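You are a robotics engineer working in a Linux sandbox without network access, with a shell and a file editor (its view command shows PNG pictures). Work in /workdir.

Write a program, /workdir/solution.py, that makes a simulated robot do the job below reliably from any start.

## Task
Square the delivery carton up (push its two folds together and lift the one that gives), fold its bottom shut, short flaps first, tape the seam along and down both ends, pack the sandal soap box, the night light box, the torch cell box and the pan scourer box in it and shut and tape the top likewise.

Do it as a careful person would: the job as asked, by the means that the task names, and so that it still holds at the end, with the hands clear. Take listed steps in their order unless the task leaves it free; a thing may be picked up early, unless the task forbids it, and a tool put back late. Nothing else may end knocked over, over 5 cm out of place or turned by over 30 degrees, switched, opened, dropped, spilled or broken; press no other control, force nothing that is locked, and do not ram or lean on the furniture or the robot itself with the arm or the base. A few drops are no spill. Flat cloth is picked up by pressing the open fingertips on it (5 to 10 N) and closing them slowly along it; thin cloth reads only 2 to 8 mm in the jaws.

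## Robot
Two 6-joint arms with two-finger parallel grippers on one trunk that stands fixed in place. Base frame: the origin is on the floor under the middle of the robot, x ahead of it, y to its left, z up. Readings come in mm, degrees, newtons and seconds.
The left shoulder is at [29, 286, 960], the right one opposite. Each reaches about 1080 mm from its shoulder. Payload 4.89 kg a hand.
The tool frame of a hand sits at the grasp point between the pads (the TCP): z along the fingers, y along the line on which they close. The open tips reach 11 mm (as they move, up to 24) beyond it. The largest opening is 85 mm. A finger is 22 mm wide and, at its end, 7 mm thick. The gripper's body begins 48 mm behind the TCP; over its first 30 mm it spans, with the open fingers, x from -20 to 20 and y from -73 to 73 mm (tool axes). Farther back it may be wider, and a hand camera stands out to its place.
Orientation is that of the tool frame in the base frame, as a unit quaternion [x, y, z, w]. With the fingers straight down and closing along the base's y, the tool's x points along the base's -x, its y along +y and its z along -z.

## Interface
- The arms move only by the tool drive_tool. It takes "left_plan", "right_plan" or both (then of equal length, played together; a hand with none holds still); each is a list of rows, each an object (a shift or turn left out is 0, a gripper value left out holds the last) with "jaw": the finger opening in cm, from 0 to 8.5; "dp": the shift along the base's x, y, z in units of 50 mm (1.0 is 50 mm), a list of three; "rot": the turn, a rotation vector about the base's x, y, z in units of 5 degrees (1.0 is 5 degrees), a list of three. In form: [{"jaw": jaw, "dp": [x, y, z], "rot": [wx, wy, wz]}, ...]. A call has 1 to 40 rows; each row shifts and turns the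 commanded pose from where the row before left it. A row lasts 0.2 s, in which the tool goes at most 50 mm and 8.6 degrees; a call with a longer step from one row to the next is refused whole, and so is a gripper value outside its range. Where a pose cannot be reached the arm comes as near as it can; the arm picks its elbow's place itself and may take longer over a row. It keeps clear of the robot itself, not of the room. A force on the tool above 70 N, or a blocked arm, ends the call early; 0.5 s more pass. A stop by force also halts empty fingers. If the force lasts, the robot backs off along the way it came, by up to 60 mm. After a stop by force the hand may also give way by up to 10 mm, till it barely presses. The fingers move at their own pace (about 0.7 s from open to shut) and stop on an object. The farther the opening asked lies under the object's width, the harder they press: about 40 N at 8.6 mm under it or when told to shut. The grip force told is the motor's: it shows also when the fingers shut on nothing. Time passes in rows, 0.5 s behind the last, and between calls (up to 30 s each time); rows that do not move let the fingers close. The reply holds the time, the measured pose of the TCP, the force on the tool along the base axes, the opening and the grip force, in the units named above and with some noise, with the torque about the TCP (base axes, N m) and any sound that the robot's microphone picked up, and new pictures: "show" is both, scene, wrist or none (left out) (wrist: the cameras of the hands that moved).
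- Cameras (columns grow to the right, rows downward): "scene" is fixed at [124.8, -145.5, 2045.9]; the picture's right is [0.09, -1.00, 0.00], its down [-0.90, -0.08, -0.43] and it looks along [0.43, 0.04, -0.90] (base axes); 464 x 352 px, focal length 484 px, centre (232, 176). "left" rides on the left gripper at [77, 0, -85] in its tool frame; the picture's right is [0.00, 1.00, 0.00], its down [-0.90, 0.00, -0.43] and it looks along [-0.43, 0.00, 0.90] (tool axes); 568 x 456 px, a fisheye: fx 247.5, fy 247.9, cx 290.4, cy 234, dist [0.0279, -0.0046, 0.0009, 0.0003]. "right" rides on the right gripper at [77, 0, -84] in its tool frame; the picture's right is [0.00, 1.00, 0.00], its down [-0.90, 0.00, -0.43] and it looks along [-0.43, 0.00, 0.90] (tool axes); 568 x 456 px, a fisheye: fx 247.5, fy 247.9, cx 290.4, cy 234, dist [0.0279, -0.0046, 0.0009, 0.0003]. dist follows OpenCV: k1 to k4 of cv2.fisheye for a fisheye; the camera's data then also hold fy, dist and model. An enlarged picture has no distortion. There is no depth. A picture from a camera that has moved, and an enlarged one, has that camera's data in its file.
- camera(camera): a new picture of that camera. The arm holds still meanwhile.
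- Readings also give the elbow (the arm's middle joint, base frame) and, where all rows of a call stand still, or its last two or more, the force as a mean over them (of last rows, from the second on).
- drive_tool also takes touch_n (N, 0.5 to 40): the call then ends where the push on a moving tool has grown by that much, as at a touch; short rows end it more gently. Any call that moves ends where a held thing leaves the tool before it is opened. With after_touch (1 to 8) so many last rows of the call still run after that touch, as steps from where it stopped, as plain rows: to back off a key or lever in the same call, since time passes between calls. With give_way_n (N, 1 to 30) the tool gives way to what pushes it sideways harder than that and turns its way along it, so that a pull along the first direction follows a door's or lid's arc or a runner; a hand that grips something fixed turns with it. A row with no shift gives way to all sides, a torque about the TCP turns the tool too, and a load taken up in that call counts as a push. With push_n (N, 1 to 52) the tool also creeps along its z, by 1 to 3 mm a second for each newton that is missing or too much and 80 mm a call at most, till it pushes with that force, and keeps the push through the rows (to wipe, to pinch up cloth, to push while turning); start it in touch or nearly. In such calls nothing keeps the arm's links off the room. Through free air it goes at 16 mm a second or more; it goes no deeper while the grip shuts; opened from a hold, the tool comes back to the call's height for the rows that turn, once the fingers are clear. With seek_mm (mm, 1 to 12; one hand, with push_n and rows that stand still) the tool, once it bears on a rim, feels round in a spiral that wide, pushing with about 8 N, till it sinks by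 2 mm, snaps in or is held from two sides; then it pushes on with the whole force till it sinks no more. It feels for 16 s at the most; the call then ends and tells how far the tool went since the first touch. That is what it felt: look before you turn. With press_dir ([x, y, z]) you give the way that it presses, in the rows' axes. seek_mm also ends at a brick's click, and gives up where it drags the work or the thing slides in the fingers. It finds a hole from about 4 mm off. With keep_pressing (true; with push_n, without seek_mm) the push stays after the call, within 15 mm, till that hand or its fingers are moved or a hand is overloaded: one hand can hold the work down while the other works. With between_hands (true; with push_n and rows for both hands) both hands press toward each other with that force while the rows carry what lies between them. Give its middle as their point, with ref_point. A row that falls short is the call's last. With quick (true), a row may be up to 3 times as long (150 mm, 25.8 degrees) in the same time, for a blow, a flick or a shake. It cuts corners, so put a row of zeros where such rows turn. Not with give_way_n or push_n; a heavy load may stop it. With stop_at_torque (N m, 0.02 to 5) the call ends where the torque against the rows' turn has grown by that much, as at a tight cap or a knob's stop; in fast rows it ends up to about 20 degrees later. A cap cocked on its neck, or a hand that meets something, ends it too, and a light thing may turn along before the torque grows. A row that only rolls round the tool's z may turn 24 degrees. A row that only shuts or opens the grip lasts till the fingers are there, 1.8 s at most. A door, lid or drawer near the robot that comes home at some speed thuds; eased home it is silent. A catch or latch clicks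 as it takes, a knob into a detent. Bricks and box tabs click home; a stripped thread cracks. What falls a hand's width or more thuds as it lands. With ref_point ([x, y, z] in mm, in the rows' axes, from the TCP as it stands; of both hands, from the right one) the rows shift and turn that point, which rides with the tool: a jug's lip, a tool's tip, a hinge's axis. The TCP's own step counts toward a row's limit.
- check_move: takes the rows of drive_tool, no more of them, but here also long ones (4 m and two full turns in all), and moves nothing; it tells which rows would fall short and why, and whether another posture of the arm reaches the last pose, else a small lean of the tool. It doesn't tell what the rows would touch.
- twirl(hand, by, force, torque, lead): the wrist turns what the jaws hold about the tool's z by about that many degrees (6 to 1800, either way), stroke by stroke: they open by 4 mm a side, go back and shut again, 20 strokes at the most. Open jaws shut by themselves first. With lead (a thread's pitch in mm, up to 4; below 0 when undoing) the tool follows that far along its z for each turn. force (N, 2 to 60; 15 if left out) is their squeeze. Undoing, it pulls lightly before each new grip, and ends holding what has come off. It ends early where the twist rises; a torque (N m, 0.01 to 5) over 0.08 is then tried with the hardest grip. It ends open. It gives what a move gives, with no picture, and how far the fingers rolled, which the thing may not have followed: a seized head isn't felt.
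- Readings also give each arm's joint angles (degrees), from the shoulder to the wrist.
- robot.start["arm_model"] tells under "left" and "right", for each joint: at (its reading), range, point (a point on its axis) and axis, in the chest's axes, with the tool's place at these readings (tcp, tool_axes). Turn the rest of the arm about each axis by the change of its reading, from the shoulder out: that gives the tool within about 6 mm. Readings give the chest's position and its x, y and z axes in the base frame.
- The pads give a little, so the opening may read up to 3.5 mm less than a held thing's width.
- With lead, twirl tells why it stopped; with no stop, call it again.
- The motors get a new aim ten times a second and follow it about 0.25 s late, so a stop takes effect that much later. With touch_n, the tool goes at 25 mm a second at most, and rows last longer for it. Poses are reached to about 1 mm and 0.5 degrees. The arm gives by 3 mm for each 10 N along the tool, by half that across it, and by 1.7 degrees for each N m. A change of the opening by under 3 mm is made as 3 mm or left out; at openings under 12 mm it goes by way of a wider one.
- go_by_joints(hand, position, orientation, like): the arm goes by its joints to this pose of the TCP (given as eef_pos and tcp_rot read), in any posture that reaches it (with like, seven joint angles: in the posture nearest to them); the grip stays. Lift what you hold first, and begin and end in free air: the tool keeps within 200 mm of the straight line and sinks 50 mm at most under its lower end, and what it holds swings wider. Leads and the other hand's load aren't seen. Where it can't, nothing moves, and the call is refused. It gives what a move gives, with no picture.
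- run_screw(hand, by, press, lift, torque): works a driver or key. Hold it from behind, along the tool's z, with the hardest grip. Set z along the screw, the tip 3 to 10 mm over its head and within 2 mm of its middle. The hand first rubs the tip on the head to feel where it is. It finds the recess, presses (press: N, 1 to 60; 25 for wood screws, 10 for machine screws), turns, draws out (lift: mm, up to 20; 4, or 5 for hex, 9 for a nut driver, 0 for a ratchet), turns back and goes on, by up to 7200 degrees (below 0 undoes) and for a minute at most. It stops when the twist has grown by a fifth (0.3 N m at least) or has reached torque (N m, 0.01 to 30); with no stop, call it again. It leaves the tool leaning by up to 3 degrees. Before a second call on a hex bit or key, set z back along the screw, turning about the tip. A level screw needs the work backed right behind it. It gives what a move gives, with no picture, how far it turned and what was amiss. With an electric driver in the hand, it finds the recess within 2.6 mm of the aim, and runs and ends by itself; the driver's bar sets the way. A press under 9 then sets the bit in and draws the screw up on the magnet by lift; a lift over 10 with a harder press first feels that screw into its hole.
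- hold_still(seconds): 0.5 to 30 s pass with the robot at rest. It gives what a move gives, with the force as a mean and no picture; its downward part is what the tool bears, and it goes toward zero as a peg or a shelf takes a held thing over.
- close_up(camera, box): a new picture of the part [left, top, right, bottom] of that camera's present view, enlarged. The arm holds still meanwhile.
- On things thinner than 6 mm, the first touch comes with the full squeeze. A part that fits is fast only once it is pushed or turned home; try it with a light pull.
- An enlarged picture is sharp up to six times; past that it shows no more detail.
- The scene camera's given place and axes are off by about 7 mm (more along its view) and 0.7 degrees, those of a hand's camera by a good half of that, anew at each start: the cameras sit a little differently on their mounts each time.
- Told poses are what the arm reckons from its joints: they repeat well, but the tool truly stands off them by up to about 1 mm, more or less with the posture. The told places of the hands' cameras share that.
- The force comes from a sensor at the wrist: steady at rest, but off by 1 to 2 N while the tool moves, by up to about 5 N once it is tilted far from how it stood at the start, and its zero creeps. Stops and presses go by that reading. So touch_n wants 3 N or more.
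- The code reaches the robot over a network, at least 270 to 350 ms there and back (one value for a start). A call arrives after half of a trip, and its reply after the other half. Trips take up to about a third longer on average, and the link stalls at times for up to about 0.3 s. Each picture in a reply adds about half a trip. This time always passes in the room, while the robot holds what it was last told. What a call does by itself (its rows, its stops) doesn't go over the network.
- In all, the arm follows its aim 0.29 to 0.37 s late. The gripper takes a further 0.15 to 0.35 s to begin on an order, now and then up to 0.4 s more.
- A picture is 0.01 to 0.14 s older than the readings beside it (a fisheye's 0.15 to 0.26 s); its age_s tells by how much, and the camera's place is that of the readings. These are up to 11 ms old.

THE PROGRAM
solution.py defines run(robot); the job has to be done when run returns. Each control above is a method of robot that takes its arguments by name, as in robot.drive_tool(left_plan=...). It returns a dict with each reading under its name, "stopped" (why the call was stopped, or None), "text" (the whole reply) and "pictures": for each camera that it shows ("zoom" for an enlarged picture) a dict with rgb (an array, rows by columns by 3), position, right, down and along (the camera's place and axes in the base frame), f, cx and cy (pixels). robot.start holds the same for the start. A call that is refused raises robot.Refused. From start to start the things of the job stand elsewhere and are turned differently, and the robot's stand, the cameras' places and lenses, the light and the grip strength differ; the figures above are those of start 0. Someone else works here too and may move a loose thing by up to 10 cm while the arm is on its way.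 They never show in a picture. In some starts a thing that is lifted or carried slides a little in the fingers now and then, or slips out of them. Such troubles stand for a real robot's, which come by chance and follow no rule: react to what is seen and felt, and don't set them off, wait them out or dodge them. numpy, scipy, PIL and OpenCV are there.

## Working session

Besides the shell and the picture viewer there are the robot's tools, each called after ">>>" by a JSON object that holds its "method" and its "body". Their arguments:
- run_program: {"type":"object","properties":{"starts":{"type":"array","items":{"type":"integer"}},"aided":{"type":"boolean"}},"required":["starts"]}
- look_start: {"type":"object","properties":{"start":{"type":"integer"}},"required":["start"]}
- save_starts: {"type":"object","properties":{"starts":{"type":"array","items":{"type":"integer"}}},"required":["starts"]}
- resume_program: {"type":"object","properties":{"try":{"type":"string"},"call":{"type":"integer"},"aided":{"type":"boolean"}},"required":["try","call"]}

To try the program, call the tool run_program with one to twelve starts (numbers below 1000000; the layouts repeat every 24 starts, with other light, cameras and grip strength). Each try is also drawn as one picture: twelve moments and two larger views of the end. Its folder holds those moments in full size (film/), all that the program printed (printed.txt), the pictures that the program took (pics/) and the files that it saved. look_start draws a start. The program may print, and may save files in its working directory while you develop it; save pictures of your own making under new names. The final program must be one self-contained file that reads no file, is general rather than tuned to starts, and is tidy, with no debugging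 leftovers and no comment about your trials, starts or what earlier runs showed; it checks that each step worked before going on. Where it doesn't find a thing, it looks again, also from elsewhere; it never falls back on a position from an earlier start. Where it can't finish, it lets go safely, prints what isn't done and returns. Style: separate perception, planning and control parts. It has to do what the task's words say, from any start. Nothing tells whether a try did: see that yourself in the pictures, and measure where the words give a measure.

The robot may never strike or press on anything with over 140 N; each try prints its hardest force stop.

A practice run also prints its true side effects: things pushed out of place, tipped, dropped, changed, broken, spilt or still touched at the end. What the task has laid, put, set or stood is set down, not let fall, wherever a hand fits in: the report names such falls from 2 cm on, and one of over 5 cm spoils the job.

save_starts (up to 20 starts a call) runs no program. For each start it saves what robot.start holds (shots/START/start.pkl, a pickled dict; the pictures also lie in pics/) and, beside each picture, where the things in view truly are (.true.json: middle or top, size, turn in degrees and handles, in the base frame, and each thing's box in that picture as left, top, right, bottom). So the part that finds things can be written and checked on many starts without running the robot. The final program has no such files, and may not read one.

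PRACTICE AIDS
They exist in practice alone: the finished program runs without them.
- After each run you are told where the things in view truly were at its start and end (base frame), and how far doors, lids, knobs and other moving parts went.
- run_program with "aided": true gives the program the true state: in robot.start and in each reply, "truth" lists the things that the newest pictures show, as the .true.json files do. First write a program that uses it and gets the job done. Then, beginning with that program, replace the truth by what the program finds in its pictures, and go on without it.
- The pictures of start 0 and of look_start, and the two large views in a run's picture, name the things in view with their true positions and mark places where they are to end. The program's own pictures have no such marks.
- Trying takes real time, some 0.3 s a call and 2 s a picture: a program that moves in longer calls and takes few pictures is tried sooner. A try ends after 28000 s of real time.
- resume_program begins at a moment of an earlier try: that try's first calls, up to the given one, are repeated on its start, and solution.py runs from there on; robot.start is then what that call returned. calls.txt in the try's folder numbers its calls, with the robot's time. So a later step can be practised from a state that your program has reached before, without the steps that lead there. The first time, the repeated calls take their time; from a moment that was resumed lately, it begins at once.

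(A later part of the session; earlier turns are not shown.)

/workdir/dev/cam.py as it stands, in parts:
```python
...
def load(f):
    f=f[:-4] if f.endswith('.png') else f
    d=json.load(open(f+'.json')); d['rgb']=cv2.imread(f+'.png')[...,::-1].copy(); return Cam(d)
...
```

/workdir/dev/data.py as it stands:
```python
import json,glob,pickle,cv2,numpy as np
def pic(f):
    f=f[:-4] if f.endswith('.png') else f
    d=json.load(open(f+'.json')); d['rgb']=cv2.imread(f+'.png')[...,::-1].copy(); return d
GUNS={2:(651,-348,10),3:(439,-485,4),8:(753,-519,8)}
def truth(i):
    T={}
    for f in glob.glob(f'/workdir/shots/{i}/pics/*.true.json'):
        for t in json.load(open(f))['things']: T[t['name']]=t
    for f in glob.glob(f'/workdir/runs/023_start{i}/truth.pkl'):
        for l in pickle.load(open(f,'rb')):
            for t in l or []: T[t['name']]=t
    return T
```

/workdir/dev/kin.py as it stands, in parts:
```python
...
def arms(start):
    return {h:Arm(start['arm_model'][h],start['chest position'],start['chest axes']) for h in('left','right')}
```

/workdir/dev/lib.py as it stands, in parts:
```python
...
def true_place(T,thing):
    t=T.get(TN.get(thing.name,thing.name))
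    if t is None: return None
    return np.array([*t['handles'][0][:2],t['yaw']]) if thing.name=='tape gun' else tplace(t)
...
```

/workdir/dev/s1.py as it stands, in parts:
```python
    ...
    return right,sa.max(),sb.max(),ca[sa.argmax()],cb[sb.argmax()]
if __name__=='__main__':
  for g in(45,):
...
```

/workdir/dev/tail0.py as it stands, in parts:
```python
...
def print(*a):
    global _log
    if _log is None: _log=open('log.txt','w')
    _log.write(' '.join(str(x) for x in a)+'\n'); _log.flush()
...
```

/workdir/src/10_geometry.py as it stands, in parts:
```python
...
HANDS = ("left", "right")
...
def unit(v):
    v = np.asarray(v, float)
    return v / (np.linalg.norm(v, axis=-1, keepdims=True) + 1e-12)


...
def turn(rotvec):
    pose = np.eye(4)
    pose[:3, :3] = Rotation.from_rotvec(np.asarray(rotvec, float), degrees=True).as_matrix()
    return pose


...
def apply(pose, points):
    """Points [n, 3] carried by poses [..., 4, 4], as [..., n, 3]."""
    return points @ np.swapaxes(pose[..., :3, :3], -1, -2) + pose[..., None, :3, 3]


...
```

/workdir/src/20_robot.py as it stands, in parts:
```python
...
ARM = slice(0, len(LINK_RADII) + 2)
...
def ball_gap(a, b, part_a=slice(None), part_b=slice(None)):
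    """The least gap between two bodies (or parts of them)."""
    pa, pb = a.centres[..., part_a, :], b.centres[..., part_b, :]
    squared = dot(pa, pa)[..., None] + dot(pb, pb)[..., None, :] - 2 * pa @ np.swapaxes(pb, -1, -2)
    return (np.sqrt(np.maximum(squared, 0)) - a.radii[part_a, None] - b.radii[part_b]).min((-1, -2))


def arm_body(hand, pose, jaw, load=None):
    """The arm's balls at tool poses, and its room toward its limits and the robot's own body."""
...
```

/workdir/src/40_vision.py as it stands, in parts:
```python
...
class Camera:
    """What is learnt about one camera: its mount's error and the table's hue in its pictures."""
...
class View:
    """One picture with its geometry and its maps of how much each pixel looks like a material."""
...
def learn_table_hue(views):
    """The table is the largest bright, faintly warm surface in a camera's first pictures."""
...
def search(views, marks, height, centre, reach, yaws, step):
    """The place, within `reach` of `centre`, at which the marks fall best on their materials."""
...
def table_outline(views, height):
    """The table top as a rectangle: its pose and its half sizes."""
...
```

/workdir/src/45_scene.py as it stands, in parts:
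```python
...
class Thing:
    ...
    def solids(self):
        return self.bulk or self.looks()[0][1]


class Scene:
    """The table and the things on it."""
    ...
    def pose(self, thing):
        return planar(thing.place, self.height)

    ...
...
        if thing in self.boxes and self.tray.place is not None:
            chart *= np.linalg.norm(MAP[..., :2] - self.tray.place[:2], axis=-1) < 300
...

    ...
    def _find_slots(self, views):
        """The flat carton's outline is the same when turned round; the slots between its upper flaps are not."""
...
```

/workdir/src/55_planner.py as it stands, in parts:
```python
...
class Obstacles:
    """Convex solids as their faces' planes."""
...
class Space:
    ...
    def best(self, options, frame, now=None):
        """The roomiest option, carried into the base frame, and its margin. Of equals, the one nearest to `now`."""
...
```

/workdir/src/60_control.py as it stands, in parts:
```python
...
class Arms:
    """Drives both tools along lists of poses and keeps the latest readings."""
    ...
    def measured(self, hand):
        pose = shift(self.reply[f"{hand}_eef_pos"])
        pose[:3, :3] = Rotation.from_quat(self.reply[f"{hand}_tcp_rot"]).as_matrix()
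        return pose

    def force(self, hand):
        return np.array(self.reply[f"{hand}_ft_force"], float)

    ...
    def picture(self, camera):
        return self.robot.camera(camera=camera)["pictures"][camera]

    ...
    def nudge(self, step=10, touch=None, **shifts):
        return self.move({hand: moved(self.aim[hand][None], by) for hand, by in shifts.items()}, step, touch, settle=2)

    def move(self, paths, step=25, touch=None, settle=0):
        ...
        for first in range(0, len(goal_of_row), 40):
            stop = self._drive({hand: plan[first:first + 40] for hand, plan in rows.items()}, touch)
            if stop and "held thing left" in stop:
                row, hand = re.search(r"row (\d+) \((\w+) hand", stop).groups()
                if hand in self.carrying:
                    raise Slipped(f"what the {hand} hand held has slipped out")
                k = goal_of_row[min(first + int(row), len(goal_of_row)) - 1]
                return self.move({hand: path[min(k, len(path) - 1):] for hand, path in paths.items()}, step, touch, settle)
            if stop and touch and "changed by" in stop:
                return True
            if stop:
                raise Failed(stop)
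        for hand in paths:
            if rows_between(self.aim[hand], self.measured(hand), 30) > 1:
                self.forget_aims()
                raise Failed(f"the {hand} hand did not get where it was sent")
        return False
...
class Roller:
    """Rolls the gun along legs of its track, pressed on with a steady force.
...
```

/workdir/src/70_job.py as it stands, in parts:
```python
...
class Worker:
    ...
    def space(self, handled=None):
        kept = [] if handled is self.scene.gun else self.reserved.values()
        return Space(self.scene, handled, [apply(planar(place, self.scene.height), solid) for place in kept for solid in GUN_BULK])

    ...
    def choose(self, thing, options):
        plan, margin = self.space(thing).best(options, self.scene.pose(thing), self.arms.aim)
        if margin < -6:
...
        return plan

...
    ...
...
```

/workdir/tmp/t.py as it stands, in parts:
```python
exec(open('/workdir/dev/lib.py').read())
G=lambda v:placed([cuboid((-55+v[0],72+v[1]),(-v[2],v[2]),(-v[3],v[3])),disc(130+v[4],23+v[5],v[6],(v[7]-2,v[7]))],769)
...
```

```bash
            raise Failed(f"there is no room to work on the {thing.name}")
        return plan

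    def approach(self, thing, options):
        """Hover over a thing and make sure that it is still there. `options` makes the manoeuvres to choose from."""
        trusted = False
        for _ in range(4):
            plan = self.choose(thing, options())
            self.travel({hand: poses[0] for hand, poses in plan.phases["hover"].items()}, plan.jaws)
            if trusted or self.scene.confirm(thing, self.look(plan.phases["hover"])):
                again = self.choose(thing, options())
                if all(rows_between(poses[0], self.arms.aim[hand], 25) < 1 for hand, poses in again.phases["hover"].items()):
                    return again
                return plan
            trusted = self.inspect(thing) < 8
        raise Failed(f"the {thing.name} does not keep still")

    def find_place(self, thing, places, solids, steps, gap, way_there, overhang=-15):
        """The best place for a thing to which one of the manoeuvres `way_there(target)` can bring it."""
        space, pose = self.space(thing), self.scene.pose(thing)
        for place, _ in itertools.islice(space.ranked_places(places, solids, steps, gap, overhang), 150):
            if space.best(way_there(np.linalg.inv(pose) @ planar(place, self.scene.height)), pose)[1] > 5:
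                return place
        raise Failed(f"there is no place to work on the {thing.name}")

    def back_off(self):
        """Raise the hands clear of whatever they were at."""
        self.arms.forget_aims()
        for height in (20, 40, 60):
            lifts = {hand: height * Z for hand, aim in self.arms.aim.items()
                     if aim[2, 3] < 1250 and inverse_kinematics(hand, shift(height * Z) @ aim)[1] > 0}
            if lifts:
                self.arms.nudge(15, touch=30, **lifts)


class Job(Worker):
    def __init__(self, robot):
        super().__init__(robot)
        self.rim = RIM_ON_FLAPS
        self.bend = 0  # how many times the short flaps have been bent on this end of the carton

    def steps(self):
        def shutting(end):
            return [(f"fold the {end} shut", self.shut_flaps), (f"tape the {end}", self.tape_seam)]

        return [("find the things", self.find_things), ("make the tape gun ready", self.park_gun),
                ("make room round the carton", self.make_room), ("square the carton up", self.square_up),
                ("stand the carton up", self.stand_up), *shutting("bottom"),
                ("lay the carton on its side", self.lay_down), ("set the carton on its bottom", self.set_upright),
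                ("open the top", self.splay_flaps),
                *[(f"pack the {box.name}", functools.partial(self.pack, box)) for box in self.scene.boxes],
                *shutting("top"), ("put the tape gun back", self.return_gun), ("clear the hands", lambda: self.travel({}))]

    # ---- finding ----
    def find_things(self):
        scene, views = self.scene, []
        self.arms.nudge(40, **{hand: Z * (1150 - aim[2, 3]) for hand, aim in self.arms.aim.items()})
        for offset in (0 * Z, 90 * X + 40 * Z, -90 * X + 90 * Y):
            scene.table = None
            views += self.survey_views(offset)
            views += self.look(["scene"])
            missing = scene.survey(views)
            if not missing:
                break
        else:
            raise Failed("not to be seen: " + ", ".join(thing.name for thing in missing))
        plan = self.choose(scene.carton, feeling_options())
        (hand, ready), = plan.phases["ready"].items()
        self.travel({hand: plan.phases["hover"][hand][0]}, plan.jaws)
        self.arms.move({hand: ready}, 20, settle=2)
        if not self.arms.nudge(2, touch=4, **{hand: -45 * Z}):
            raise Failed("the table is not where it seemed to be")
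        self.arms.wait(0.5)
        scene.correct_height(self.arms.measured(hand)[2, 3] - tip_length(60), views)
        self.arms.move(plan.phases["hover"])

    # ---- squaring ----
    def make_room(self):
        """Slide the flat carton to where it can be squared, if it does not lie there already."""
        carton = self.scene.carton
        steps = [squaring_options(FLAT), [Manoeuvre({name: {hand: shift([110, 0, 0]) @ poses for hand, poses in phase.items()}
                                                     for name, phase in option.phases.items()}, option.jaws)
                                          for option in clamping_options(78, CLAMP_ROLLS[1])]]
        for _ in range(3):
            space, pose = self.space(carton), self.scene.pose(carton)
            if min(space.best(options, pose)[1] for options in steps) > 8:
                return
            places = places_near(carton.place, 180, 20, np.arange(-120, -29, 10), FLAT_MIDDLE)
            target = planar(self.find_place(carton, places, carton.solids(), steps, 10, dragging_options, 5), self.scene.height)
            plan = self.approach(carton, lambda: dragging_options(np.linalg.inv(self.scene.pose(carton)) @ target))
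            self.arms.move({hand: poses[:1] for hand, poses in plan.phases["press"].items()})
            self.arms.move(plan.phases["press"], 3)
            self.arms.move(plan.phases["drag"], 7)
            self.arms.move(plan.phases["leave"])
            carton.place = place_of(target)
            self.inspect(carton)
        raise Failed("the flat carton does not slide")

    def square_up(self):
        arms, carton = self.arms, self.scene.carton
        angle = carton.form[0] if len(carton.form) else FLAT
        plan = self.approach(carton, lambda: squaring_options(angle))
        try:
            if arms.move(plan.phases["ready"], 12, touch=15):
                raise Failed("a hand met something beside the carton")
            if "close" in plan.phases:
                arms.move(plan.phases["close"], 2, touch=6)
                arms.move(plan.phases["lift"], 3)
            arms.move(plan.phases["sweep"], 12)
            arms.wait(20)
            arms.move(plan.phases["back"], 12)
            arms.move(plan.phases["leave"])
            shove = np.linalg.inv(self.scene.pose(carton)) @ plan.phases["back"]["left"][0] @ [-11, 0, tip_length(60), 1]
            carton.place = carton.place + (shove[0] + 114) * heading(carton.place[2])
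            angle = 90
        finally:
            carton.become([("card", tube_shape)], [angle], [20])
        self.inspect(carton)
        if carton.form[0] < 85:
            raise Failed("the carton has sprung back")

    # ---- turning the carton ----
    def work_steps(self, rim):
        grip = gun_grip(TAPING_TILT)
        return [short_folding_options(rim), long_folding_options(rim), tape_start_options(rim, grip), tape_end_options(rim, grip)]

    def carry(self, height, target_height, way, solids, steps):
        """Give the carton a quarter turn and set it down where the steps that follow can be done."""
        arms, scene, carton = self.arms, self.scene, self.scene.carton
        arrival = clamping_options(target_height, np.add(CLAMP_ROLLS[way], 90 * way))
        places = places_near(carton.place, 250, 25, WORK_YAWS)
        place = self.find_place(carton, places, solids, [arrival] + steps, 25,
                                lambda target: carrying_options(height, target, target_height, way))
        target = planar(place, scene.height)
        plan = self.approach(carton, lambda: carrying_options(height, np.linalg.inv(scene.pose(carton)) @ target, target_height, way))

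        def squeeze(along):
            return (arms.force("right") - arms.force("left") - unloaded) @ along / 2

        arms.move({hand: poses[:1] for hand, poses in plan.phases["near"].items()}, settle=2)
        unloaded = arms.force("right") - arms.force("left")
        arms.move(plan.phases["near"], 6)
        arms.move(plan.phases["squeeze"], 2, settle=2)
        if squeeze(heading(carton.place[2])) < 8:
            arms.move({hand: poses[::-1] for hand, poses in plan.phases["near"].items()}, 8)
            raise Failed("the hands have no hold on the carton")
        arms.move(plan.phases["carry"], 14)
        arms.move(plan.phases["lower"], 8)
        arms.move(plan.phases["release"], 5)
        arms.move(plan.phases["leave"])
        carton.place = place

    def stand_up(self):
        steps = self.work_steps(RIM_ON_FLAPS) + [clamping_options(126, CLAMP_ROLLS[-1])]
        self.carry(78, 126, 1, standing_shape(RIM_ON_FLAPS, 0, 0, 0, 0), steps)
        self.expect_flaps(0, 0)

    def lay_down(self):
        self.carry(126, 78, -1, lying_shape(1), [clamping_options(78, CLAMP_ROLLS[-1])])
        self.scene.carton.become([("card", lying_shape(1))])
        self.inspect(self.scene.carton)

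    def set_upright(self):
        steps = [splaying_options(RIM_ON_BOTTOM), placing_options(TORCH_CELLS), placing_options(SOAP)] + self.work_steps(RIM_ON_BOTTOM)
        self.carry(78, RIM_ON_BOTTOM - HALF_WALL, -1, standing_shape(RIM_ON_BOTTOM, 0, 0, -25, -25), steps)
        self.rim, self.bend = RIM_ON_BOTTOM, 0
        self.expect_flaps(0, 0)

    # ---- the flaps ----
    def assume_flaps(self, short, long):
        self.scene.carton.become([("card", functools.partial(standing_shape, self.rim))], [short, short, long, long], [4, 4, 8, 8])

    def expect_flaps(self, short, long):
        """Look at the standing carton, whose flaps should be near these angles. Returns the long flaps' angles."""
        self.assume_flaps(short, long)
        self.inspect(self.scene.carton)
        return self.scene.carton.form[2:]

    def splay_flaps(self):
        plan = self.approach(self.scene.carton, lambda: splaying_options(self.rim))
        if self.arms.move(plan.phases["ready"], 15, touch=12) or self.arms.move(plan.phases["bend"], 6, touch=20):
            raise Failed("the long flaps do not give")
        self.arms.wait(4)
        self.arms.move(plan.phases["leave"], 20)
        if self.expect_flaps(0, -24).max() > -12:
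            raise Failed("the long flaps have sprung back")

    def shut_flaps(self):
        arms, carton = self.arms, self.scene.carton
        long = carton.form[2:].mean()
        plan = self.approach(carton, lambda: short_folding_options(self.rim, 153 + 3 * self.bend))
        self.bend += 1
        if arms.move(plan.phases["ready"], 15, touch=12) or arms.move(plan.phases["fold"], 8, touch=25):
            raise Failed("the short flaps do not give")
        arms.move(plan.phases["bend"], 5, touch=16)
        arms.wait(12 * self.bend)
        arms.move(plan.phases["leave"], 20)
        self.expect_flaps(90, long)

        plan = self.approach(carton, lambda: long_folding_options(self.rim))
        if arms.move(plan.phases["ready"], 15, touch=12) or arms.move(plan.phases["begin"], 8, touch=18):
            arms.move({hand: poses[::-1] for hand, poses in plan.phases["ready"].items()}, 15)
            raise Failed("the short flaps are in the long ones' way")
        arms.move(plan.phases["fold"], 6, touch=25)
        arms.wait(8)
        arms.move(plan.phases["leave"], 20)
        if self.expect_flaps(90, 53).min() < 35:
            raise Failed("the long flaps have sprung back")

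    # ---- the tape gun ----
    def pick_gun(self, tilt):
        arms, gun, grip = self.arms, self.scene.gun, gun_grip(tilt)
        plan = self.approach(gun, lambda: gun_handling_options(grip))
        if arms.move(plan.phases["reach"], 12, touch=12):
            raise Failed("the fingers met something by the tape gun")
        arms.set_jaws(right=0)
        if not 15 < arms.width("right") < 26:
            arms.set_jaws(right=50)
            raise Failed("the fingers missed the tape gun's handle")
        self.take("right", gun, grip, GUN_BALLS)
        self.reserved["rest"] = gun.place
        arms.move(plan.phases["lift"], 15, settle=2)
        self.check_gun()

    def check_gun(self):
        """See how the gun sits in the fingers now."""
        hold = self.held["right"]
        grip = gun_in_hand(self.look(["right"]), self.arms.measured("right"), hold.grip)
        if self.arms.width("right") < 12:
            raise Slipped("the tape gun has slipped out")
        if grip is None:
            raise Failed("the tape gun sits askew in the fingers")
        self.held["right"] = hold._replace(grip=grip)
        return grip

    def put_gun(self, place):
        arms, gun = self.arms, self.scene.gun
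        frame = planar(place, self.scene.height)
        self.travel(dict(right=shift(110 * Z) @ frame @ self.held["right"].grip))
        grip = gun_in_hand(self.look(["right"]), arms.measured("right"), self.held["right"].grip)
        down = frame @ (self.held["right"].grip if grip is None else grip)
        arms.move(dict(right=moved(down[None], 110 * Z, 25 * Z)), 20, settle=2)
        arms.move(dict(right=moved(down[None], -4 * Z)), 2.5, touch=4)
        gun.place, gun.views = np.array(place), []
        self.release("right", 50)
        arms.nudge(20, right=90 * Z - 25 * heading(place[2]))
        self.reserved.pop("rest", None)

    def park_gun(self):
        """If the arm cannot take the gun for taping where it lies, move it a little, by a steeper grip."""
        gun = self.scene.gun
        taping, steep = gun_handling_options(gun_grip(TAPING_TILT)), gun_handling_options(gun_grip(STEEP_TILT))
        if "right" not in self.held and self.space(gun).best(taping, self.scene.pose(gun))[1] > 8:
            return
        places = places_near(gun.place, 240, 20, gun.place[2] + np.arange(-45, 46, 15))
        place = self.find_place(gun, places, GUN_BULK, [taping, steep], 35, lambda _: steep)
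        if "right" not in self.held:
            self.pick_gun(STEEP_TILT)
        self.reserved.setdefault("home", self.reserved["rest"])
        self.put_gun(place)

    def return_gun(self):
        if "home" in self.reserved:
            if "right" not in self.held:
                self.pick_gun(STEEP_TILT)
            self.put_gun(self.reserved["home"])
            del self.reserved["home"]

    # ---- taping ----
    def tape_seam(self):
        self.park_gun()
        self.pick_gun(TAPING_TILT)
        self.lay_tape()
        self.put_gun(self.reserved["rest"])
        carton = self.scene.carton
        top, yaw = self.scene.pose(carton)[:3, 3] + (self.rim - 30) * Z, carton.place[2]
        views = self.view_from(top, 340, dict(left=yaw + np.array([180, 200, 160, 220]), right=yaw + np.array([0, -20, 20, -40])))
        if self.scene.follow(carton, views) is None:
            self.inspect(carton)
        bare = untaped(views, self.scene.pose(carton), self.rim)
        if bare:
            raise Failed("the tape is missing on " + " and ".join(bare))

    def lay_tape(self):
        arms, carton, track = self.arms, self.scene.carton, roller_track(self.rim)
        grip = self.held["right"].grip
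        self.travel(dict(right=(shift(110 * Z) @ self.scene.pose(carton) @ gun_poses(track["half over"], grip))[0]))
        arms.wait(0.6)
        unloaded_at_end = arms.force("right")
        self.approach(carton, lambda: tape_start_options(self.rim, grip))
        grip = self.check_gun()
        plan = self.choose(carton, tape_start_options(self.rim, grip))
        frame, unloaded = self.scene.pose(carton), arms.force("left")
        arms.move(plan.phases["hold"], 10, settle=2)
        arms.press_down("left", 22, unloaded)
        arms.move(plan.phases["ready"], 15, settle=4)
        roller = Roller(arms, frame, grip, (arms.force("right"), unloaded_at_end))
        arms.sounds = ""
        for leg, force in (("press", 7), ("up", 7), ("onto", 8), ("near third", 9), ("to middle", 9)):
            roller.roll(track[leg], force)
        arms.move(plan.phases["let go"], 15)
        self.assume_flaps(90, 90)
        self.travel({}, keep=["right"])
        for leg in ("far third", "to edge"):
            roller.roll(track[leg], 9)

        plan = self.choose(carton, tape_end_options(self.rim, grip))
        self.travel(dict(left=plan.phases["hover"]["left"][0]), plan.jaws, keep=["right"])
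        unloaded = arms.force("left")
        arms.move(plan.phases["hold"], 10, settle=2)
        arms.press_down("left", 25, unloaded)
        for leg, force in (("half over", 9), ("over", 8.5), ("down", 8.5)):
            roller.roll(track[leg], force, 4)
        roller.roll(track["cut"], 8, correct=False)
        arms.move(plan.phases["away"], 15)
        arms.move(plan.phases["let go"], 15)

    # ---- packing ----
    def pack(self, box):
        arms, carton, goods = self.arms, self.scene.carton, box.parts[0][0]
        width = goods.size[1]
        if box.place is not None:
            self.inspect(box)
            plan = self.approach(box, lambda: picking_options(goods))
            if arms.move(plan.phases["reach"], 10, touch=8):
                raise Failed(f"the fingers met something by the {box.name}")
            arms.set_jaws(left=width - 5)
            if arms.reply["left_finger_force"] < 5:
                arms.set_jaws(left=width + 18)
                raise Failed(f"the fingers missed the {box.name}")
            self.take("left", box, box_grip(goods, 1), box_balls(goods))
            arms.move(plan.phases["lift"], 15)

            plan = self.approach(carton, lambda: placing_options(goods))
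            if arms.reply["left_finger_force"] < 5:
                raise Slipped(f"the {box.name} has slipped out")
            if arms.move(plan.phases["enter"], 12, touch=6):
                raise Failed(f"the {box.name} does not go in")
            arms.move(plan.phases["lower"], 3, touch=4)
            box.place = None
            self.release("left", width + 6)
            arms.move(plan.phases["leave"], 20)
        if goods is TORCH_CELLS:
            plan = self.approach(carton, lambda: pushing_options(goods))
            if arms.move(plan.phases["enter"], 12, touch=6):
                raise Failed(f"the {box.name} is not where it was put")
            arms.move(plan.phases["push"], 4, touch=8)
            arms.move(plan.phases["leave"], 20)
        self.inspect(carton)

    # ---- when a step goes wrong ----
    def recover(self, trouble):
        """Get the hands clear and empty, so that a step can begin anew."""
        if isinstance(trouble, Slipped):
            for hand in list(self.held):
                self.release(hand, 85)
        self.back_off()
        if "right" in self.held:
            self.put_gun(self.reserved["rest"])
        if "left" in self.held:
            box, grip, _ = self.held["left"]
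            down = self.scene.pose(box) @ shift(TRAY_FLOOR * Z) @ grip
            self.travel(dict(left=shift(120 * Z) @ down))
            self.arms.move(dict(left=down[None]), 5, touch=5)
            self.release("left", self.arms.width("left") + 18)
            self.arms.nudge(20, left=100 * Z)


def run(robot):
    job = Job(robot)
    steps = job.steps()
    for done, (name, step) in enumerate(steps):
        for tries_left in (2, 1, 0):
            try:
                step()
                break
            except (Failed, robot.Refused) as trouble:
                print(f"Could not {name}: {trouble}")
                with contextlib.suppress(Failed, robot.Refused):
                    job.recover(trouble)
        else:
            with contextlib.suppress(Failed, robot.Refused):
                job.return_gun()
                job.travel({})
            print("Not done:", "; ".join(name for name, _ in steps[done:]))
            return
    print("The carton is packed and taped.")
E
python3 - <<'E'
import re
def sub(f,a,b,c=1):
    s=open(f).read(); assert a in s,(f,a); open(f,'w').write(s.replace(a,b))
sub('src/00_head.py','import itertools\nimport math\n','import contextlib\nimport functools\nimport itertools\nimport math\nimport re\n')
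M='src/50_manoeuvres.py'
sub(M,'def short_folding_options(rim):','def short_folding_options(rim, bend=153):')
sub(M,'np.linspace(113, 153, 11)','np.linspace(113, bend, 11)')
sub(M,'''def lookout_options(hand, target, distance):''','''def lookout_options(hand, target, distance, azimuths):''')
sub(M,'''itertools.product((135, 105, 165, 70), (58, 75), (0, 90, -90, 180)):
        z = -heading(-SIDES[hand] * azimuth) * cosd(elevation)''','''itertools.product(azimuths, (55, 68), (0, 90, -90, 180)):
        z = -heading(azimuth) * cosd(elevation)''')
P='src/55_planner.py'
sub(P,'def __init__(self, scene, handled=None, absent=(), reserved=()):','def __init__(self, scene, handled=None, reserved=(), absent=()):')
sub(P,'        self.scene = scene\n','        self.scene, self.other_arm = scene, None\n')
sub(P,'''        if len(bodies) == 2:
            margins.append(ball_gap(*bodies).min(-1) + manoeuvre.slack)''','''        if len(bodies) == 2 or self.other_arm:
            margins.append(ball_gap(bodies[0], self.other_arm or bodies[1]).min(-1) + manoeuvre.slack)''')
sub(P,'''def places_near(''','''def overhead_way(starts, goals):
    """The direct way by the joints, for hands that are high above everything."""
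    t = np.linspace(0, 1, 49)[:, None]
    return {hand: forward_kinematics(hand, (1 - t) * inverse_kinematics(hand, starts[hand])[0]
                                     + t * inverse_kinematics(hand, goals[hand])[0])[0] for hand in HANDS}


def places_near(''')
S='src/45_scene.py'
s=open(S).read()
i=s.index('class Scene:')
s=s[:i].replace('''    def __init__(self, name, parts=(), bulk=None, period=180):
        self.name, self.period, self.bulk = name, period, bulk''','''    def __init__(self, name, parts=(), size=50, bulk=None, period=180):
        self.name, self.size, self.bulk, self.period = name, size, bulk, period''')+'''class Scene:
    """The table and the things on it."""

    def __init__(self):
        self.height, self.table = None, None
        self.carton = Thing("carton", [("card", tube_shape(FLAT))], 200)
        self.gun = Thing("tape gun", [("red", GUN_RED), ("roll", GUN_ROLL + GUN_RED)], 200, GUN_BULK, 360)
        self.tray = Thing("tray", [("tray", TRAY)], 200)
        self.leaflet = Thing("leaflet", bulk=LEAFLET)
        self.boxes = [Thing(goods.name, [(goods, goods_shape(goods, TRAY_FLOOR))]) for goods in GOODS]

    def things(self):
        return [thing for thing in (self.carton, self.gun, self.tray, self.leaflet, *self.boxes) if thing.place is not None]

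    def pose(self, thing):
        return planar(thing.place, self.height)

    def room_on_table(self, points):
        pose, half = self.table
        return (half - abs((points - pose[:3, 3]) @ pose[:3, :2])).min(-1)

    def _fit(self, thing, views, place, calibrate=False):
        parts = [(material, placed(shape, self.height)) for material, shape in thing.parts]
        return fit(views, parts, np.r_[place, thing.form], np.r_[25, 25, 12, thing.play], calibrate=calibrate)

    def _search(self, thing, views, centre, reach, yaws, calibrate=False):
        """The best fit that begins from a search; each quarter of the yaws gets its own."""
        step = 12 if thing.parts[0][0] in ("card", "tray") else 8
        marks, results = silhouette(thing.looks(), step), []
        for sector in np.array_split(yaws, max(1, len(yaws) // 7)):
            place, score = search(views, marks, self.height, centre, reach, sector, step)
            results.append((score, search(views, marks, self.height, place[:2], step, place[2] + np.arange(-9, 10, 3), step / 3)))
        results.sort(key=lambda entry: -entry[1][1])
        fits = [self._fit(thing, views, place, calibrate) for _, (place, _) in results[:1 if calibrate else 3]]
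        return max(fits, key=lambda result: result.share)

    def _locate(self, thing, views):
        """The best fit near where a thing was, and how far its rim would have moved."""
        result = self._fit(thing, views, thing.place)
        if result.share < GOOD_SHARE:
            elsewhere = self._search(thing, views, thing.place[:2], 132, thing.place[2] + np.arange(-48, 49, 12))
            result = elsewhere if elsewhere.share > result.share + 0.08 else result
        change = result.values[:3] - thing.place
        return result, np.linalg.norm(change[:2]) + thing.size / 130 * abs(change[2])

    def _adopt(self, thing, result, views):
        if result.share >= POOR_SHARE:
            thing.place, thing.form, thing.views = result.values[:3], result.values[3:], views
        return result.share >= POOR_SHARE

    def discover(self, thing, views, calibrate=False):
        """Look for a thing anywhere on the table, or a box anywhere about the tray."""
        chart = plan_view(views, thing.parts[0][0], self.height + 15) * (self.room_on_table(MAP) > -20)
        if thing in self.boxes and self.tray.place is not None:
            chart *= np.linalg.norm(MAP[..., :2] - self.tray.place[:2], axis=-1) < 300
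        yaws = np.arange(0, thing.period, 12) + (0 if thing.place is None else thing.place[2] - thing.period / 2)
        return self._adopt(thing, self._search(thing, views, densest(chart, thing.size), 40 + thing.size / 2, yaws, calibrate), [])

    def follow(self, thing, views):
        """Find a thing near where it was. Returns how far it has moved, or None if it is not seen."""
        result, shifted = self._locate(thing, views)
        return shifted if self._adopt(thing, result, views) else None

    def confirm(self, thing, views):
        """Whether close views show a thing where it was seen last. If so, they refine its place."""
        result, shifted = self._locate(thing, views)
        if result.share < POOR_SHARE or shifted > 8:
            return False
        views = thing.views[:4] + views
        return self._adopt(thing, self._fit(thing, views, thing.place), views)

    def survey(self, views):
        """Find the table and all things, and learn the cameras' errors from the flat carton. Returns what is missing."""
        learn_table_hue(views)
        self.height = table_height_by_sight(views)
        self.table = table_outline(views, self.height)
        if not self.discover(self.carton, views, calibrate=True):
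            return [self.carton]
        self._find_slots(views)
        result = fit(views, [("card", lambda values: placed(tube_shape(FLAT), values[3])(values[:3]))],
                     np.r_[self.carton.place, self.height], [25, 25, 12, 15], calibrate=True)
        self.carton.place, self.height = result.values[:3], result.values[3]
        missing = [thing for thing in (self.tray, self.gun, *self.boxes) if not self.discover(thing, views)]
        place, score = search(views, leaflet_marks, self.height, self.table[0][:2, 3], 400, np.arange(-170, -9, 10), 16)
        if score < 0.4:
            return missing + [self.leaflet]
        self.leaflet.place, _ = search(views, leaflet_marks, self.height, place[:2], 20, place[2] + np.arange(-8, 9, 2), 4)
        return missing

    def correct_height(self, height, views):
        """Fit the survey anew to the table's height as it was felt."""
        self.height = height
        for thing in (self.carton, self.tray, self.gun, *self.boxes):
            self._adopt(thing, self._fit(thing, views, thing.place, calibrate=thing is self.carton), [])

    def _find_slots(self, views):
        """The flat carton's outline is the same when turned round; the slots between its upper flaps are not."""
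        def darkness(place):
            slot, beside = (apply(planar(place, self.height), grid(xs, (-105, -90, -75, 75, 90, 105), [10]))
                            for xs in ((37, 40, 43), (26, 54)))
            return sum(lookup(view.light, view.project(beside)).mean() - lookup(view.light, view.project(slot)).mean()
                       for view in views)

        place = self.carton.place
        best = max((place, place + 180 * Z + 2 * FLAT_MIDDLE * heading(place[2])), key=darkness)
        self.carton.place = np.array([*best[:2], wrap(best[2])])


def gun_in_hand(views, tool, grip):
    """The tool's pose in the gun's frame as the views show it, or None. `grip` is how it was seen last."""
    def regrip(values):
        return grip @ shift(values[:3]) @ turn(values[3:])

    def part(solids):
        return lambda values: [apply(tool @ np.linalg.inv(regrip(values)), solid) for solid in solids]

    result = fit(views, [("red", part(GUN_RED))], np.zeros(6), [6, 1, 6, 0.7, 4, 0.7], reaches=(14, 12, 8, 5, 3, 3))
    return regrip(result.values) if result.share > POOR_SHARE else None


def untaped(views, frame, rim):
    """The stretches of the seam and the end walls on which no view shows a band unlike the card beside it."""
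    end, top = HALF_LENGTH + CARD / 2, rim + CARD / 2
    stretches = {"the seam": (grid(np.arange(-100, 101, 20), [0], [top]), Z),
                 "the left end": (grid([-end], [0], top - np.array([10, 22, 34])), -X),
                 "the right end": (grid([end], [0], top - np.array([10, 22, 34])), X)}
    bare = []
    for name, (points, normal) in stretches.items():
        contrasts = []
        for view in views:
            if unit(view.pose()[:3, 3] - apply(frame, points).mean(0)) @ frame[:3, :3] @ normal > 0.1:
                pixels = view.project(apply(frame, points[:, None] + Y * column([-10, 10, -42, 42])))
                colours = np.stack([lookup(np.ascontiguousarray(layer), pixels)
                                    for layer in (*np.moveaxis(view.hue, -1, 0), 0.3 * np.log(view.light + 0.02))], -1)
                contrasts.append(np.linalg.norm(colours[:, :2] - colours[:, 2:], axis=-1))
        if contrasts and (np.max(contrasts, axis=0).min(-1) < 0.06).mean() > 0.15:
            bare.append(name)
    return bare


'''
open(S,'w').write(s)
E
cat > dev/build.sh <<'E'
#!/bin/bash
# build.sh [tail files...]  -> solution.py
cd /workdir; cat src/[0-9]*.py "$@" > solution.py; python3 -m py_compile solution.py && wc -l solution.py
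E
chmod +x dev/build.sh; dev/build.sh
cat > tmp/a.py <<'E'
exec(open('dev/lib.py').read())
import pickle
for i in map(int,sys.argv[1:]):
    V=all_views(i); T=truth(i); t0=time.time()
    S=Scene(); m=S.survey(V); h=S.height; S.correct_height(740,V)
    th=[S.carton,S.gun,S.tray,S.leaflet]+S.boxes
    pickle.dump((S.table,[x.place for x in th]),open(f'tmp/layout{i}.pkl','wb'))
    print(f"{i} h{h:.1f} {[x.name for x in m]} "+' '.join(err(T,x).ljust(13) for x in th)+'%.0fs'%(time.time()-t0),flush=True)
E
export OMP_NUM_THREADS=1; python3 tmp/a.py 0 1 2 3 4 5 > tmp/o1 & python3 tmp/a.py 6 7 8 9 10 11 > tmp/o2; wait; cat tmp/o1 tmp/o2
```

```text
1852 solution.py
0 h743.2 [] -0,1,-0.1     -             -1,2,0.1      -             -2,1,-0.2     -1,1,-0.7     -0,2,0.4      -4,1,-0.4    15s
1 h737.9 [] -0,1,-0.1     1,0,0.2       1,2,0.3       7,2,0.0       1,2,0.5       0,2,0.2       -1,2,0.4      -1,1,0.7     15s
2 h736.9 [] 0,-1,-0.1     1,-1,-0.4     -1,1,0.1      -7,-4,1.0     1,-2,0.3      -0,1,-1.0     -2,1,-0.8     0,1,-1.2     17s
3 h738.9 [] 0,-1,0.0      -1,-1,0.5     -1,3,-0.7     -3,-2,1.0     -1,3,0.4      -1,-0,-3.4    -2,0,-0.8     0,2,1.2      17s
4 h741.3 [] 1,0,-0.1      -             1,0,0.4       -             2,0,0.7       2,-1,-0.5     2,0,-1.9      -0,0,0.3     17s
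5 h740.7 [] 2,-1,-0.1     1,-1,0.7      3,1,-0.2      -             3,-1,0.3      1,0,-1.4      -3,1,0.8      2,1,-0.0     15s
6 h738.9 [] -1,-1,-0.1    -0,-1,0.1     1,0,-0.3      -2,-4,1.0     1,-1,0.2      -1,0,-0.9     -2,1,-1.8     1,1,-0.6     20s
7 h732.8 [] -1,-0,0.7     1,-1,1.0      -3,1,0.1      -6,1,0.0      -1,1,0.9      -1,0,0.8      -1,1,0.7      -1,0,0.2     20s
8 h742.8 [] -0,-1,0.6     1,-1,-0.3     -0,0,-0.1     -8,-3,2.0     -1,-0,-0.2    -0,0,-1.6     -1,2,-0.2     -3,0,0.7     17s
9 h736.5 [] 1,-0,-0.1     -             -1,1,0.4      -             1,1,0.3       -1,1,0.1      -4,-0,-0.5    1,1,0.7      17s
10 h735.6 [] -1,1,-0.3     -1,2,0.4      -3,5,0.2      -5,0,1.0      -4,0,0.4      -2,2,0.5      -4,4,-0.7     -2,1,1.0     18s
11 h743.1 [] 1,0,0.4       1,0,0.7       1,2,0.3       -             -3,1,1.3      0,2,0.3       -1,1,-0.3     0,1,0.6      17s
```

```bash
cd /workdir
cat > tmp/a.py <<'E'
exec(open('dev/lib.py').read())
for i in map(int,sys.argv[1:]):
    V=[View(pic(f'shots/{i}/pics/000_{c}'),Camera()) for c in('scene','left','right')]; learn_table_hue(V); T=truth(i)
    S=Scene(); S.height=740; S.table=table_outline(V,740)
    th=[S.carton,S.gun,S.tray,S.leaflet]+S.boxes
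    for x in th:
        x.place=true_place(T,x)
        if x.place is None:
            if x is S.leaflet: x.place=search(V,leaflet_marks,740,S.table[0][:2,3],400,np.arange(-170,-9,6),10)[0]
            else:
                POOR_SHARE=0.1; S.discover(x,V,x is S.carton)
                if x is S.carton: S._find_slots(V)
    pickle.dump((S.table,[x.place for x in th]),open(f'tmp/layout{i}.pkl','wb'))
    print(i,S.table[1],*[x.place for x in th[:4]])
E
export OMP_NUM_THREADS=1; python3 tmp/a.py 12 13 14 15 16 17 > tmp/o1 & python3 tmp/a.py 18 19 20 21 22 23 > tmp/o2; wait; cat tmp/o1 tmp/o2
cat > dev/dry.py <<'E'
exec(open('/workdir/dev/lib.py').read())
class Mock:
    class Refused(Exception): pass
    def __init__(s,st):
        s.start=st; s.t=0; s.n=0; s.w={h:85. for h in HANDS}; s.job=None; s.worst={}
        s.c={h:Arms(s).measured(h) for h in HANDS}
    def reply(s,stop=None):
        d={'stopped':stop,'text':'','time_s':s.t,'pictures':{}}
        for h in HANDS:
            d[h+'_eef_pos']=s.c[h][:3,3]; d[h+'_tcp_rot']=Rotation.from_matrix(s.c[h][:3,:3]).as_quat(); d[h+'_ft_force']=[0,0,0]; d[h+'_width']=max(s.w[h],22 if h=='right' and s.w[h]==0 else 0); d[h+'_finger_force']=20
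        # clamp force
        gap=np.linalg.norm(s.c['left'][:3,3]-s.c['right'][:3,3])
        if s.w['left']==70 and gap<260: u=unit(s.c['right'][:3,3]-s.c['left'][:3,3]); d['right_ft_force']=17*u; d['left_ft_force']=-17*u
        return d
    def note(s,k,v):
        if v<s.worst.get(k,(1e9,))[0]: s.worst[k]=(round(float(v)),s.step)
    def drive_tool(s,left_plan=None,right_plan=None,touch_n=None,**kw):
        pl={h:v for h,v in(('left',left_plan),('right',right_plan)) if v}; s.n+=1; P={h:[] for h in HANDS}; stop=None
        assert len(set(map(len,pl.values())))==1 and max(map(len,pl.values()))<=40
        for i in range(len(next(iter(pl.values())))):
            for h,v in pl.items():
                r=v[i]; assert np.linalg.norm(r['dp'])<=1.001 and np.linalg.norm(r['rot'])<=1.72,r
                p=s.c[h][:3,3]+np.array(r['dp'])*50; s.c[h]=turn(np.array(r['rot'])*5)@s.c[h]; s.c[h][:3,3]=p; s.w[h]=r['jaw']*10
            for h in HANDS: P[h].append(s.c[h])
            s.t+=.2
            if touch_n and s.step.startswith('find') and min(s.c[h][2,3] for h in HANDS)<758.5: stop='changed by'; break
        s.t+=.9
        B={h:arm_body(h,np.array(P[h]),s.w[h]) for h in HANDS}
        s.note('room',min(b.room.min() for b in B.values()))
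        s.note('links',min(ball_gap(B['left'],B['right'],ARM).min(),ball_gap(B['right'],B['left'],ARM).min()))
        sc=s.job.scene
        if sc.table is not None:
            for th in (sc.leaflet,sc.tray):
                O=Obstacles([apply(sc.pose(th),x) for x in th.solids()])
                if not s.step.startswith('pack') or th is sc.leaflet: s.note(th.name,min(O.gap(b.centres,b.radii).min() for b in B.values()))
        return s.reply(stop)
    def hold_still(s,seconds): s.t+=seconds; return s.reply()
def dry(i,verbose=False):
    table,places=pickle.load(open(f'/workdir/tmp/layout{i}.pkl','rb'))
    m=Mock(pickle.load(open(f'/workdir/shots/{i}/start.pkl','rb'))); job=m.job=Job(m); sc=job.scene; m.pics=0
    def survey(v):
        sc.height=740; sc.table=table
        for x,p in zip([sc.carton,sc.gun,sc.tray,sc.leaflet]+sc.boxes,places): x.place=np.array(p,float)
        return []
    def look(c): m.pics+=len(c); return list(c)
    sc.survey=survey; sc.correct_height=lambda *a:None; sc.follow=lambda *a:0; sc.confirm=lambda *a:True; job.look=look
    job.arms.press_down=lambda h,f,u: job.arms.nudge(3,**{h:-6*Z})
    log=[]; choose=job.choose
    def ch(thing,options):
        plan,mg=job.space(thing).best(options,sc.pose(thing),job.arms.aim)
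        if mg<10 and f'{m.step[:9]}:{list(plan.phases)[2 if len(plan.phases)>2 else 1]}={mg:.0f}' not in log: log.append(f'{m.step[:9]}:{list(plan.phases)[2 if len(plan.phases)>2 else 1]}={mg:.0f}')
        return choose(thing,options)
    job.choose=ch; t0=time.time(); pl=[]
    for name,step in job.steps():
        m.step=name; t1=time.time(); before=None if sc.carton.place is None else (sc.carton.place.copy(),sc.gun.place.copy())
        try: step()
        except Failed as e:
            print(i,'FAILED',name,e,pl,log,flush=True)
            if verbose: raise
            return job
        if before and abs(before[0]-sc.carton.place).max()>1 and not name.startswith('square'): pl.append(name[:4]+str(sc.carton.place.round().astype(int).tolist()).replace(' ',''))
        if before and abs(before[1]-sc.gun.place).max()>1 and name.startswith('make'): pl.append('GUN'+str((sc.gun.place-before[1]).round().astype(int).tolist()).replace(' ',''))
        if verbose: print(name,'%.0f %.0fs'%(m.t,time.time()-t1),flush=True)
    print(i,f'ok t{m.t:.0f} calls{m.n} pics{m.pics} cpu{time.time()-t0:.0f}',*pl,{k:(v[0],v[1][:9]) for k,v in m.worst.items() if v[0]<12},*log,flush=True)
    return job
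gun_in_hand=lambda v,t,g:g
untaped=lambda *a:[]
_d=Roller._drive
Roller._drive=lambda s,leg,f,step:(f,_d(s,leg,f,step)[1])
if __name__=='__main__':
    for i in sys.argv[1:]: dry(int(i),len(sys.argv)==2)
E
python3 dev/dry.py 1 2>&1 | tail -30
```

```text
12 [335.3 603.8] [ 794. -150.  -90.] [ 797. -625.   19.] [831. 145.  91.] [1134.2 -189.8  -68. ]
13 [294.3 497.3] [ 366. -288.    3.] [ 348. -630.   17.] [483.  83. 169.] [ 745. -292.  -91.]
14 [603.  350.9] [ 624. -208.  -65.] [ 544.8 -669.5   10.5] [678. 141. 136.] [ 963.3 -210.4  -92. ]
15 [598.6 349.1] [ 431. -146.  -93.] [ 349. -537.   10.] [525. 151. -73.] [ 767. -260. -100.]
16 [351.9 607.1] [ 813.9 -156.1  -58.8] [ 979.4 -502.3   47.2] [655.  83.  39.] [1143.2    0.7  -62. ]
17 [594.1 351.5] [ 410. -218.  -97.] [ 369. -632.  -16.] [504. 104. -54.] [ 786. -281.  -91.]
18 [349.9 603.9] [ 718. -164.  -54.] [ 774. -613.   24.] [713. 133.  85.] [1091.4 -112.5  -80. ]
19 [344.3 601.8] [ 785. -168.  -64.] [1014.8 -455.2   41.7] [562.  78.  12.] [1106.3   47.9  -44. ]
20 [606.2 482.2] [ 462. -214. -102.] [ 372.3 -666.8  355.7] [529. 128.  40.] [ 767. -309.  -98.]
21 [610.6 363.3] [ 677.2 -186.3 -127.3] [ 403. -605.    3.] [785.  91. -29.] [ 936. -373. -114.]
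22 [361.5 601.7] [ 802. -177.  -75.] [ 855. -556.   21.] [746. 159. 100.] [1153.6 -212.   -74. ]
23 [609.2 352.2] [ 596. -126. -112.] [ 418.3 -652.9    4.9] [692. 106.  88.] [ 891. -335. -108.]
find the things 25 0s
make the tape gun ready 25 0s
make room round the carton 25 0s
square the carton up 76 1s
stand the carton up 115 6s
fold the bottom shut 178 1s
tape the bottom 326 2s
lay the carton on its side 358 2s
set the carton on its bottom 391 3s
open the top 413 1s
pack the torch cell box 459 1s
pack the night light box 493 1s
pack the sandal soap box 528 1s
pack the pan scourer box 560 1s
fold the top shut 623 1s
tape the top 769 1s
put the tape gun back 769 0s
clear the hands 775 0s
1 ok t775 calls196 pics80 cpu23 stan[514,-260,-50] lay [514,-260,-90] set [539,-235,-50] {'room': (-28, 'lay the c')} square th:close=8 stand the:squeeze=10 pack the :lift=7
```

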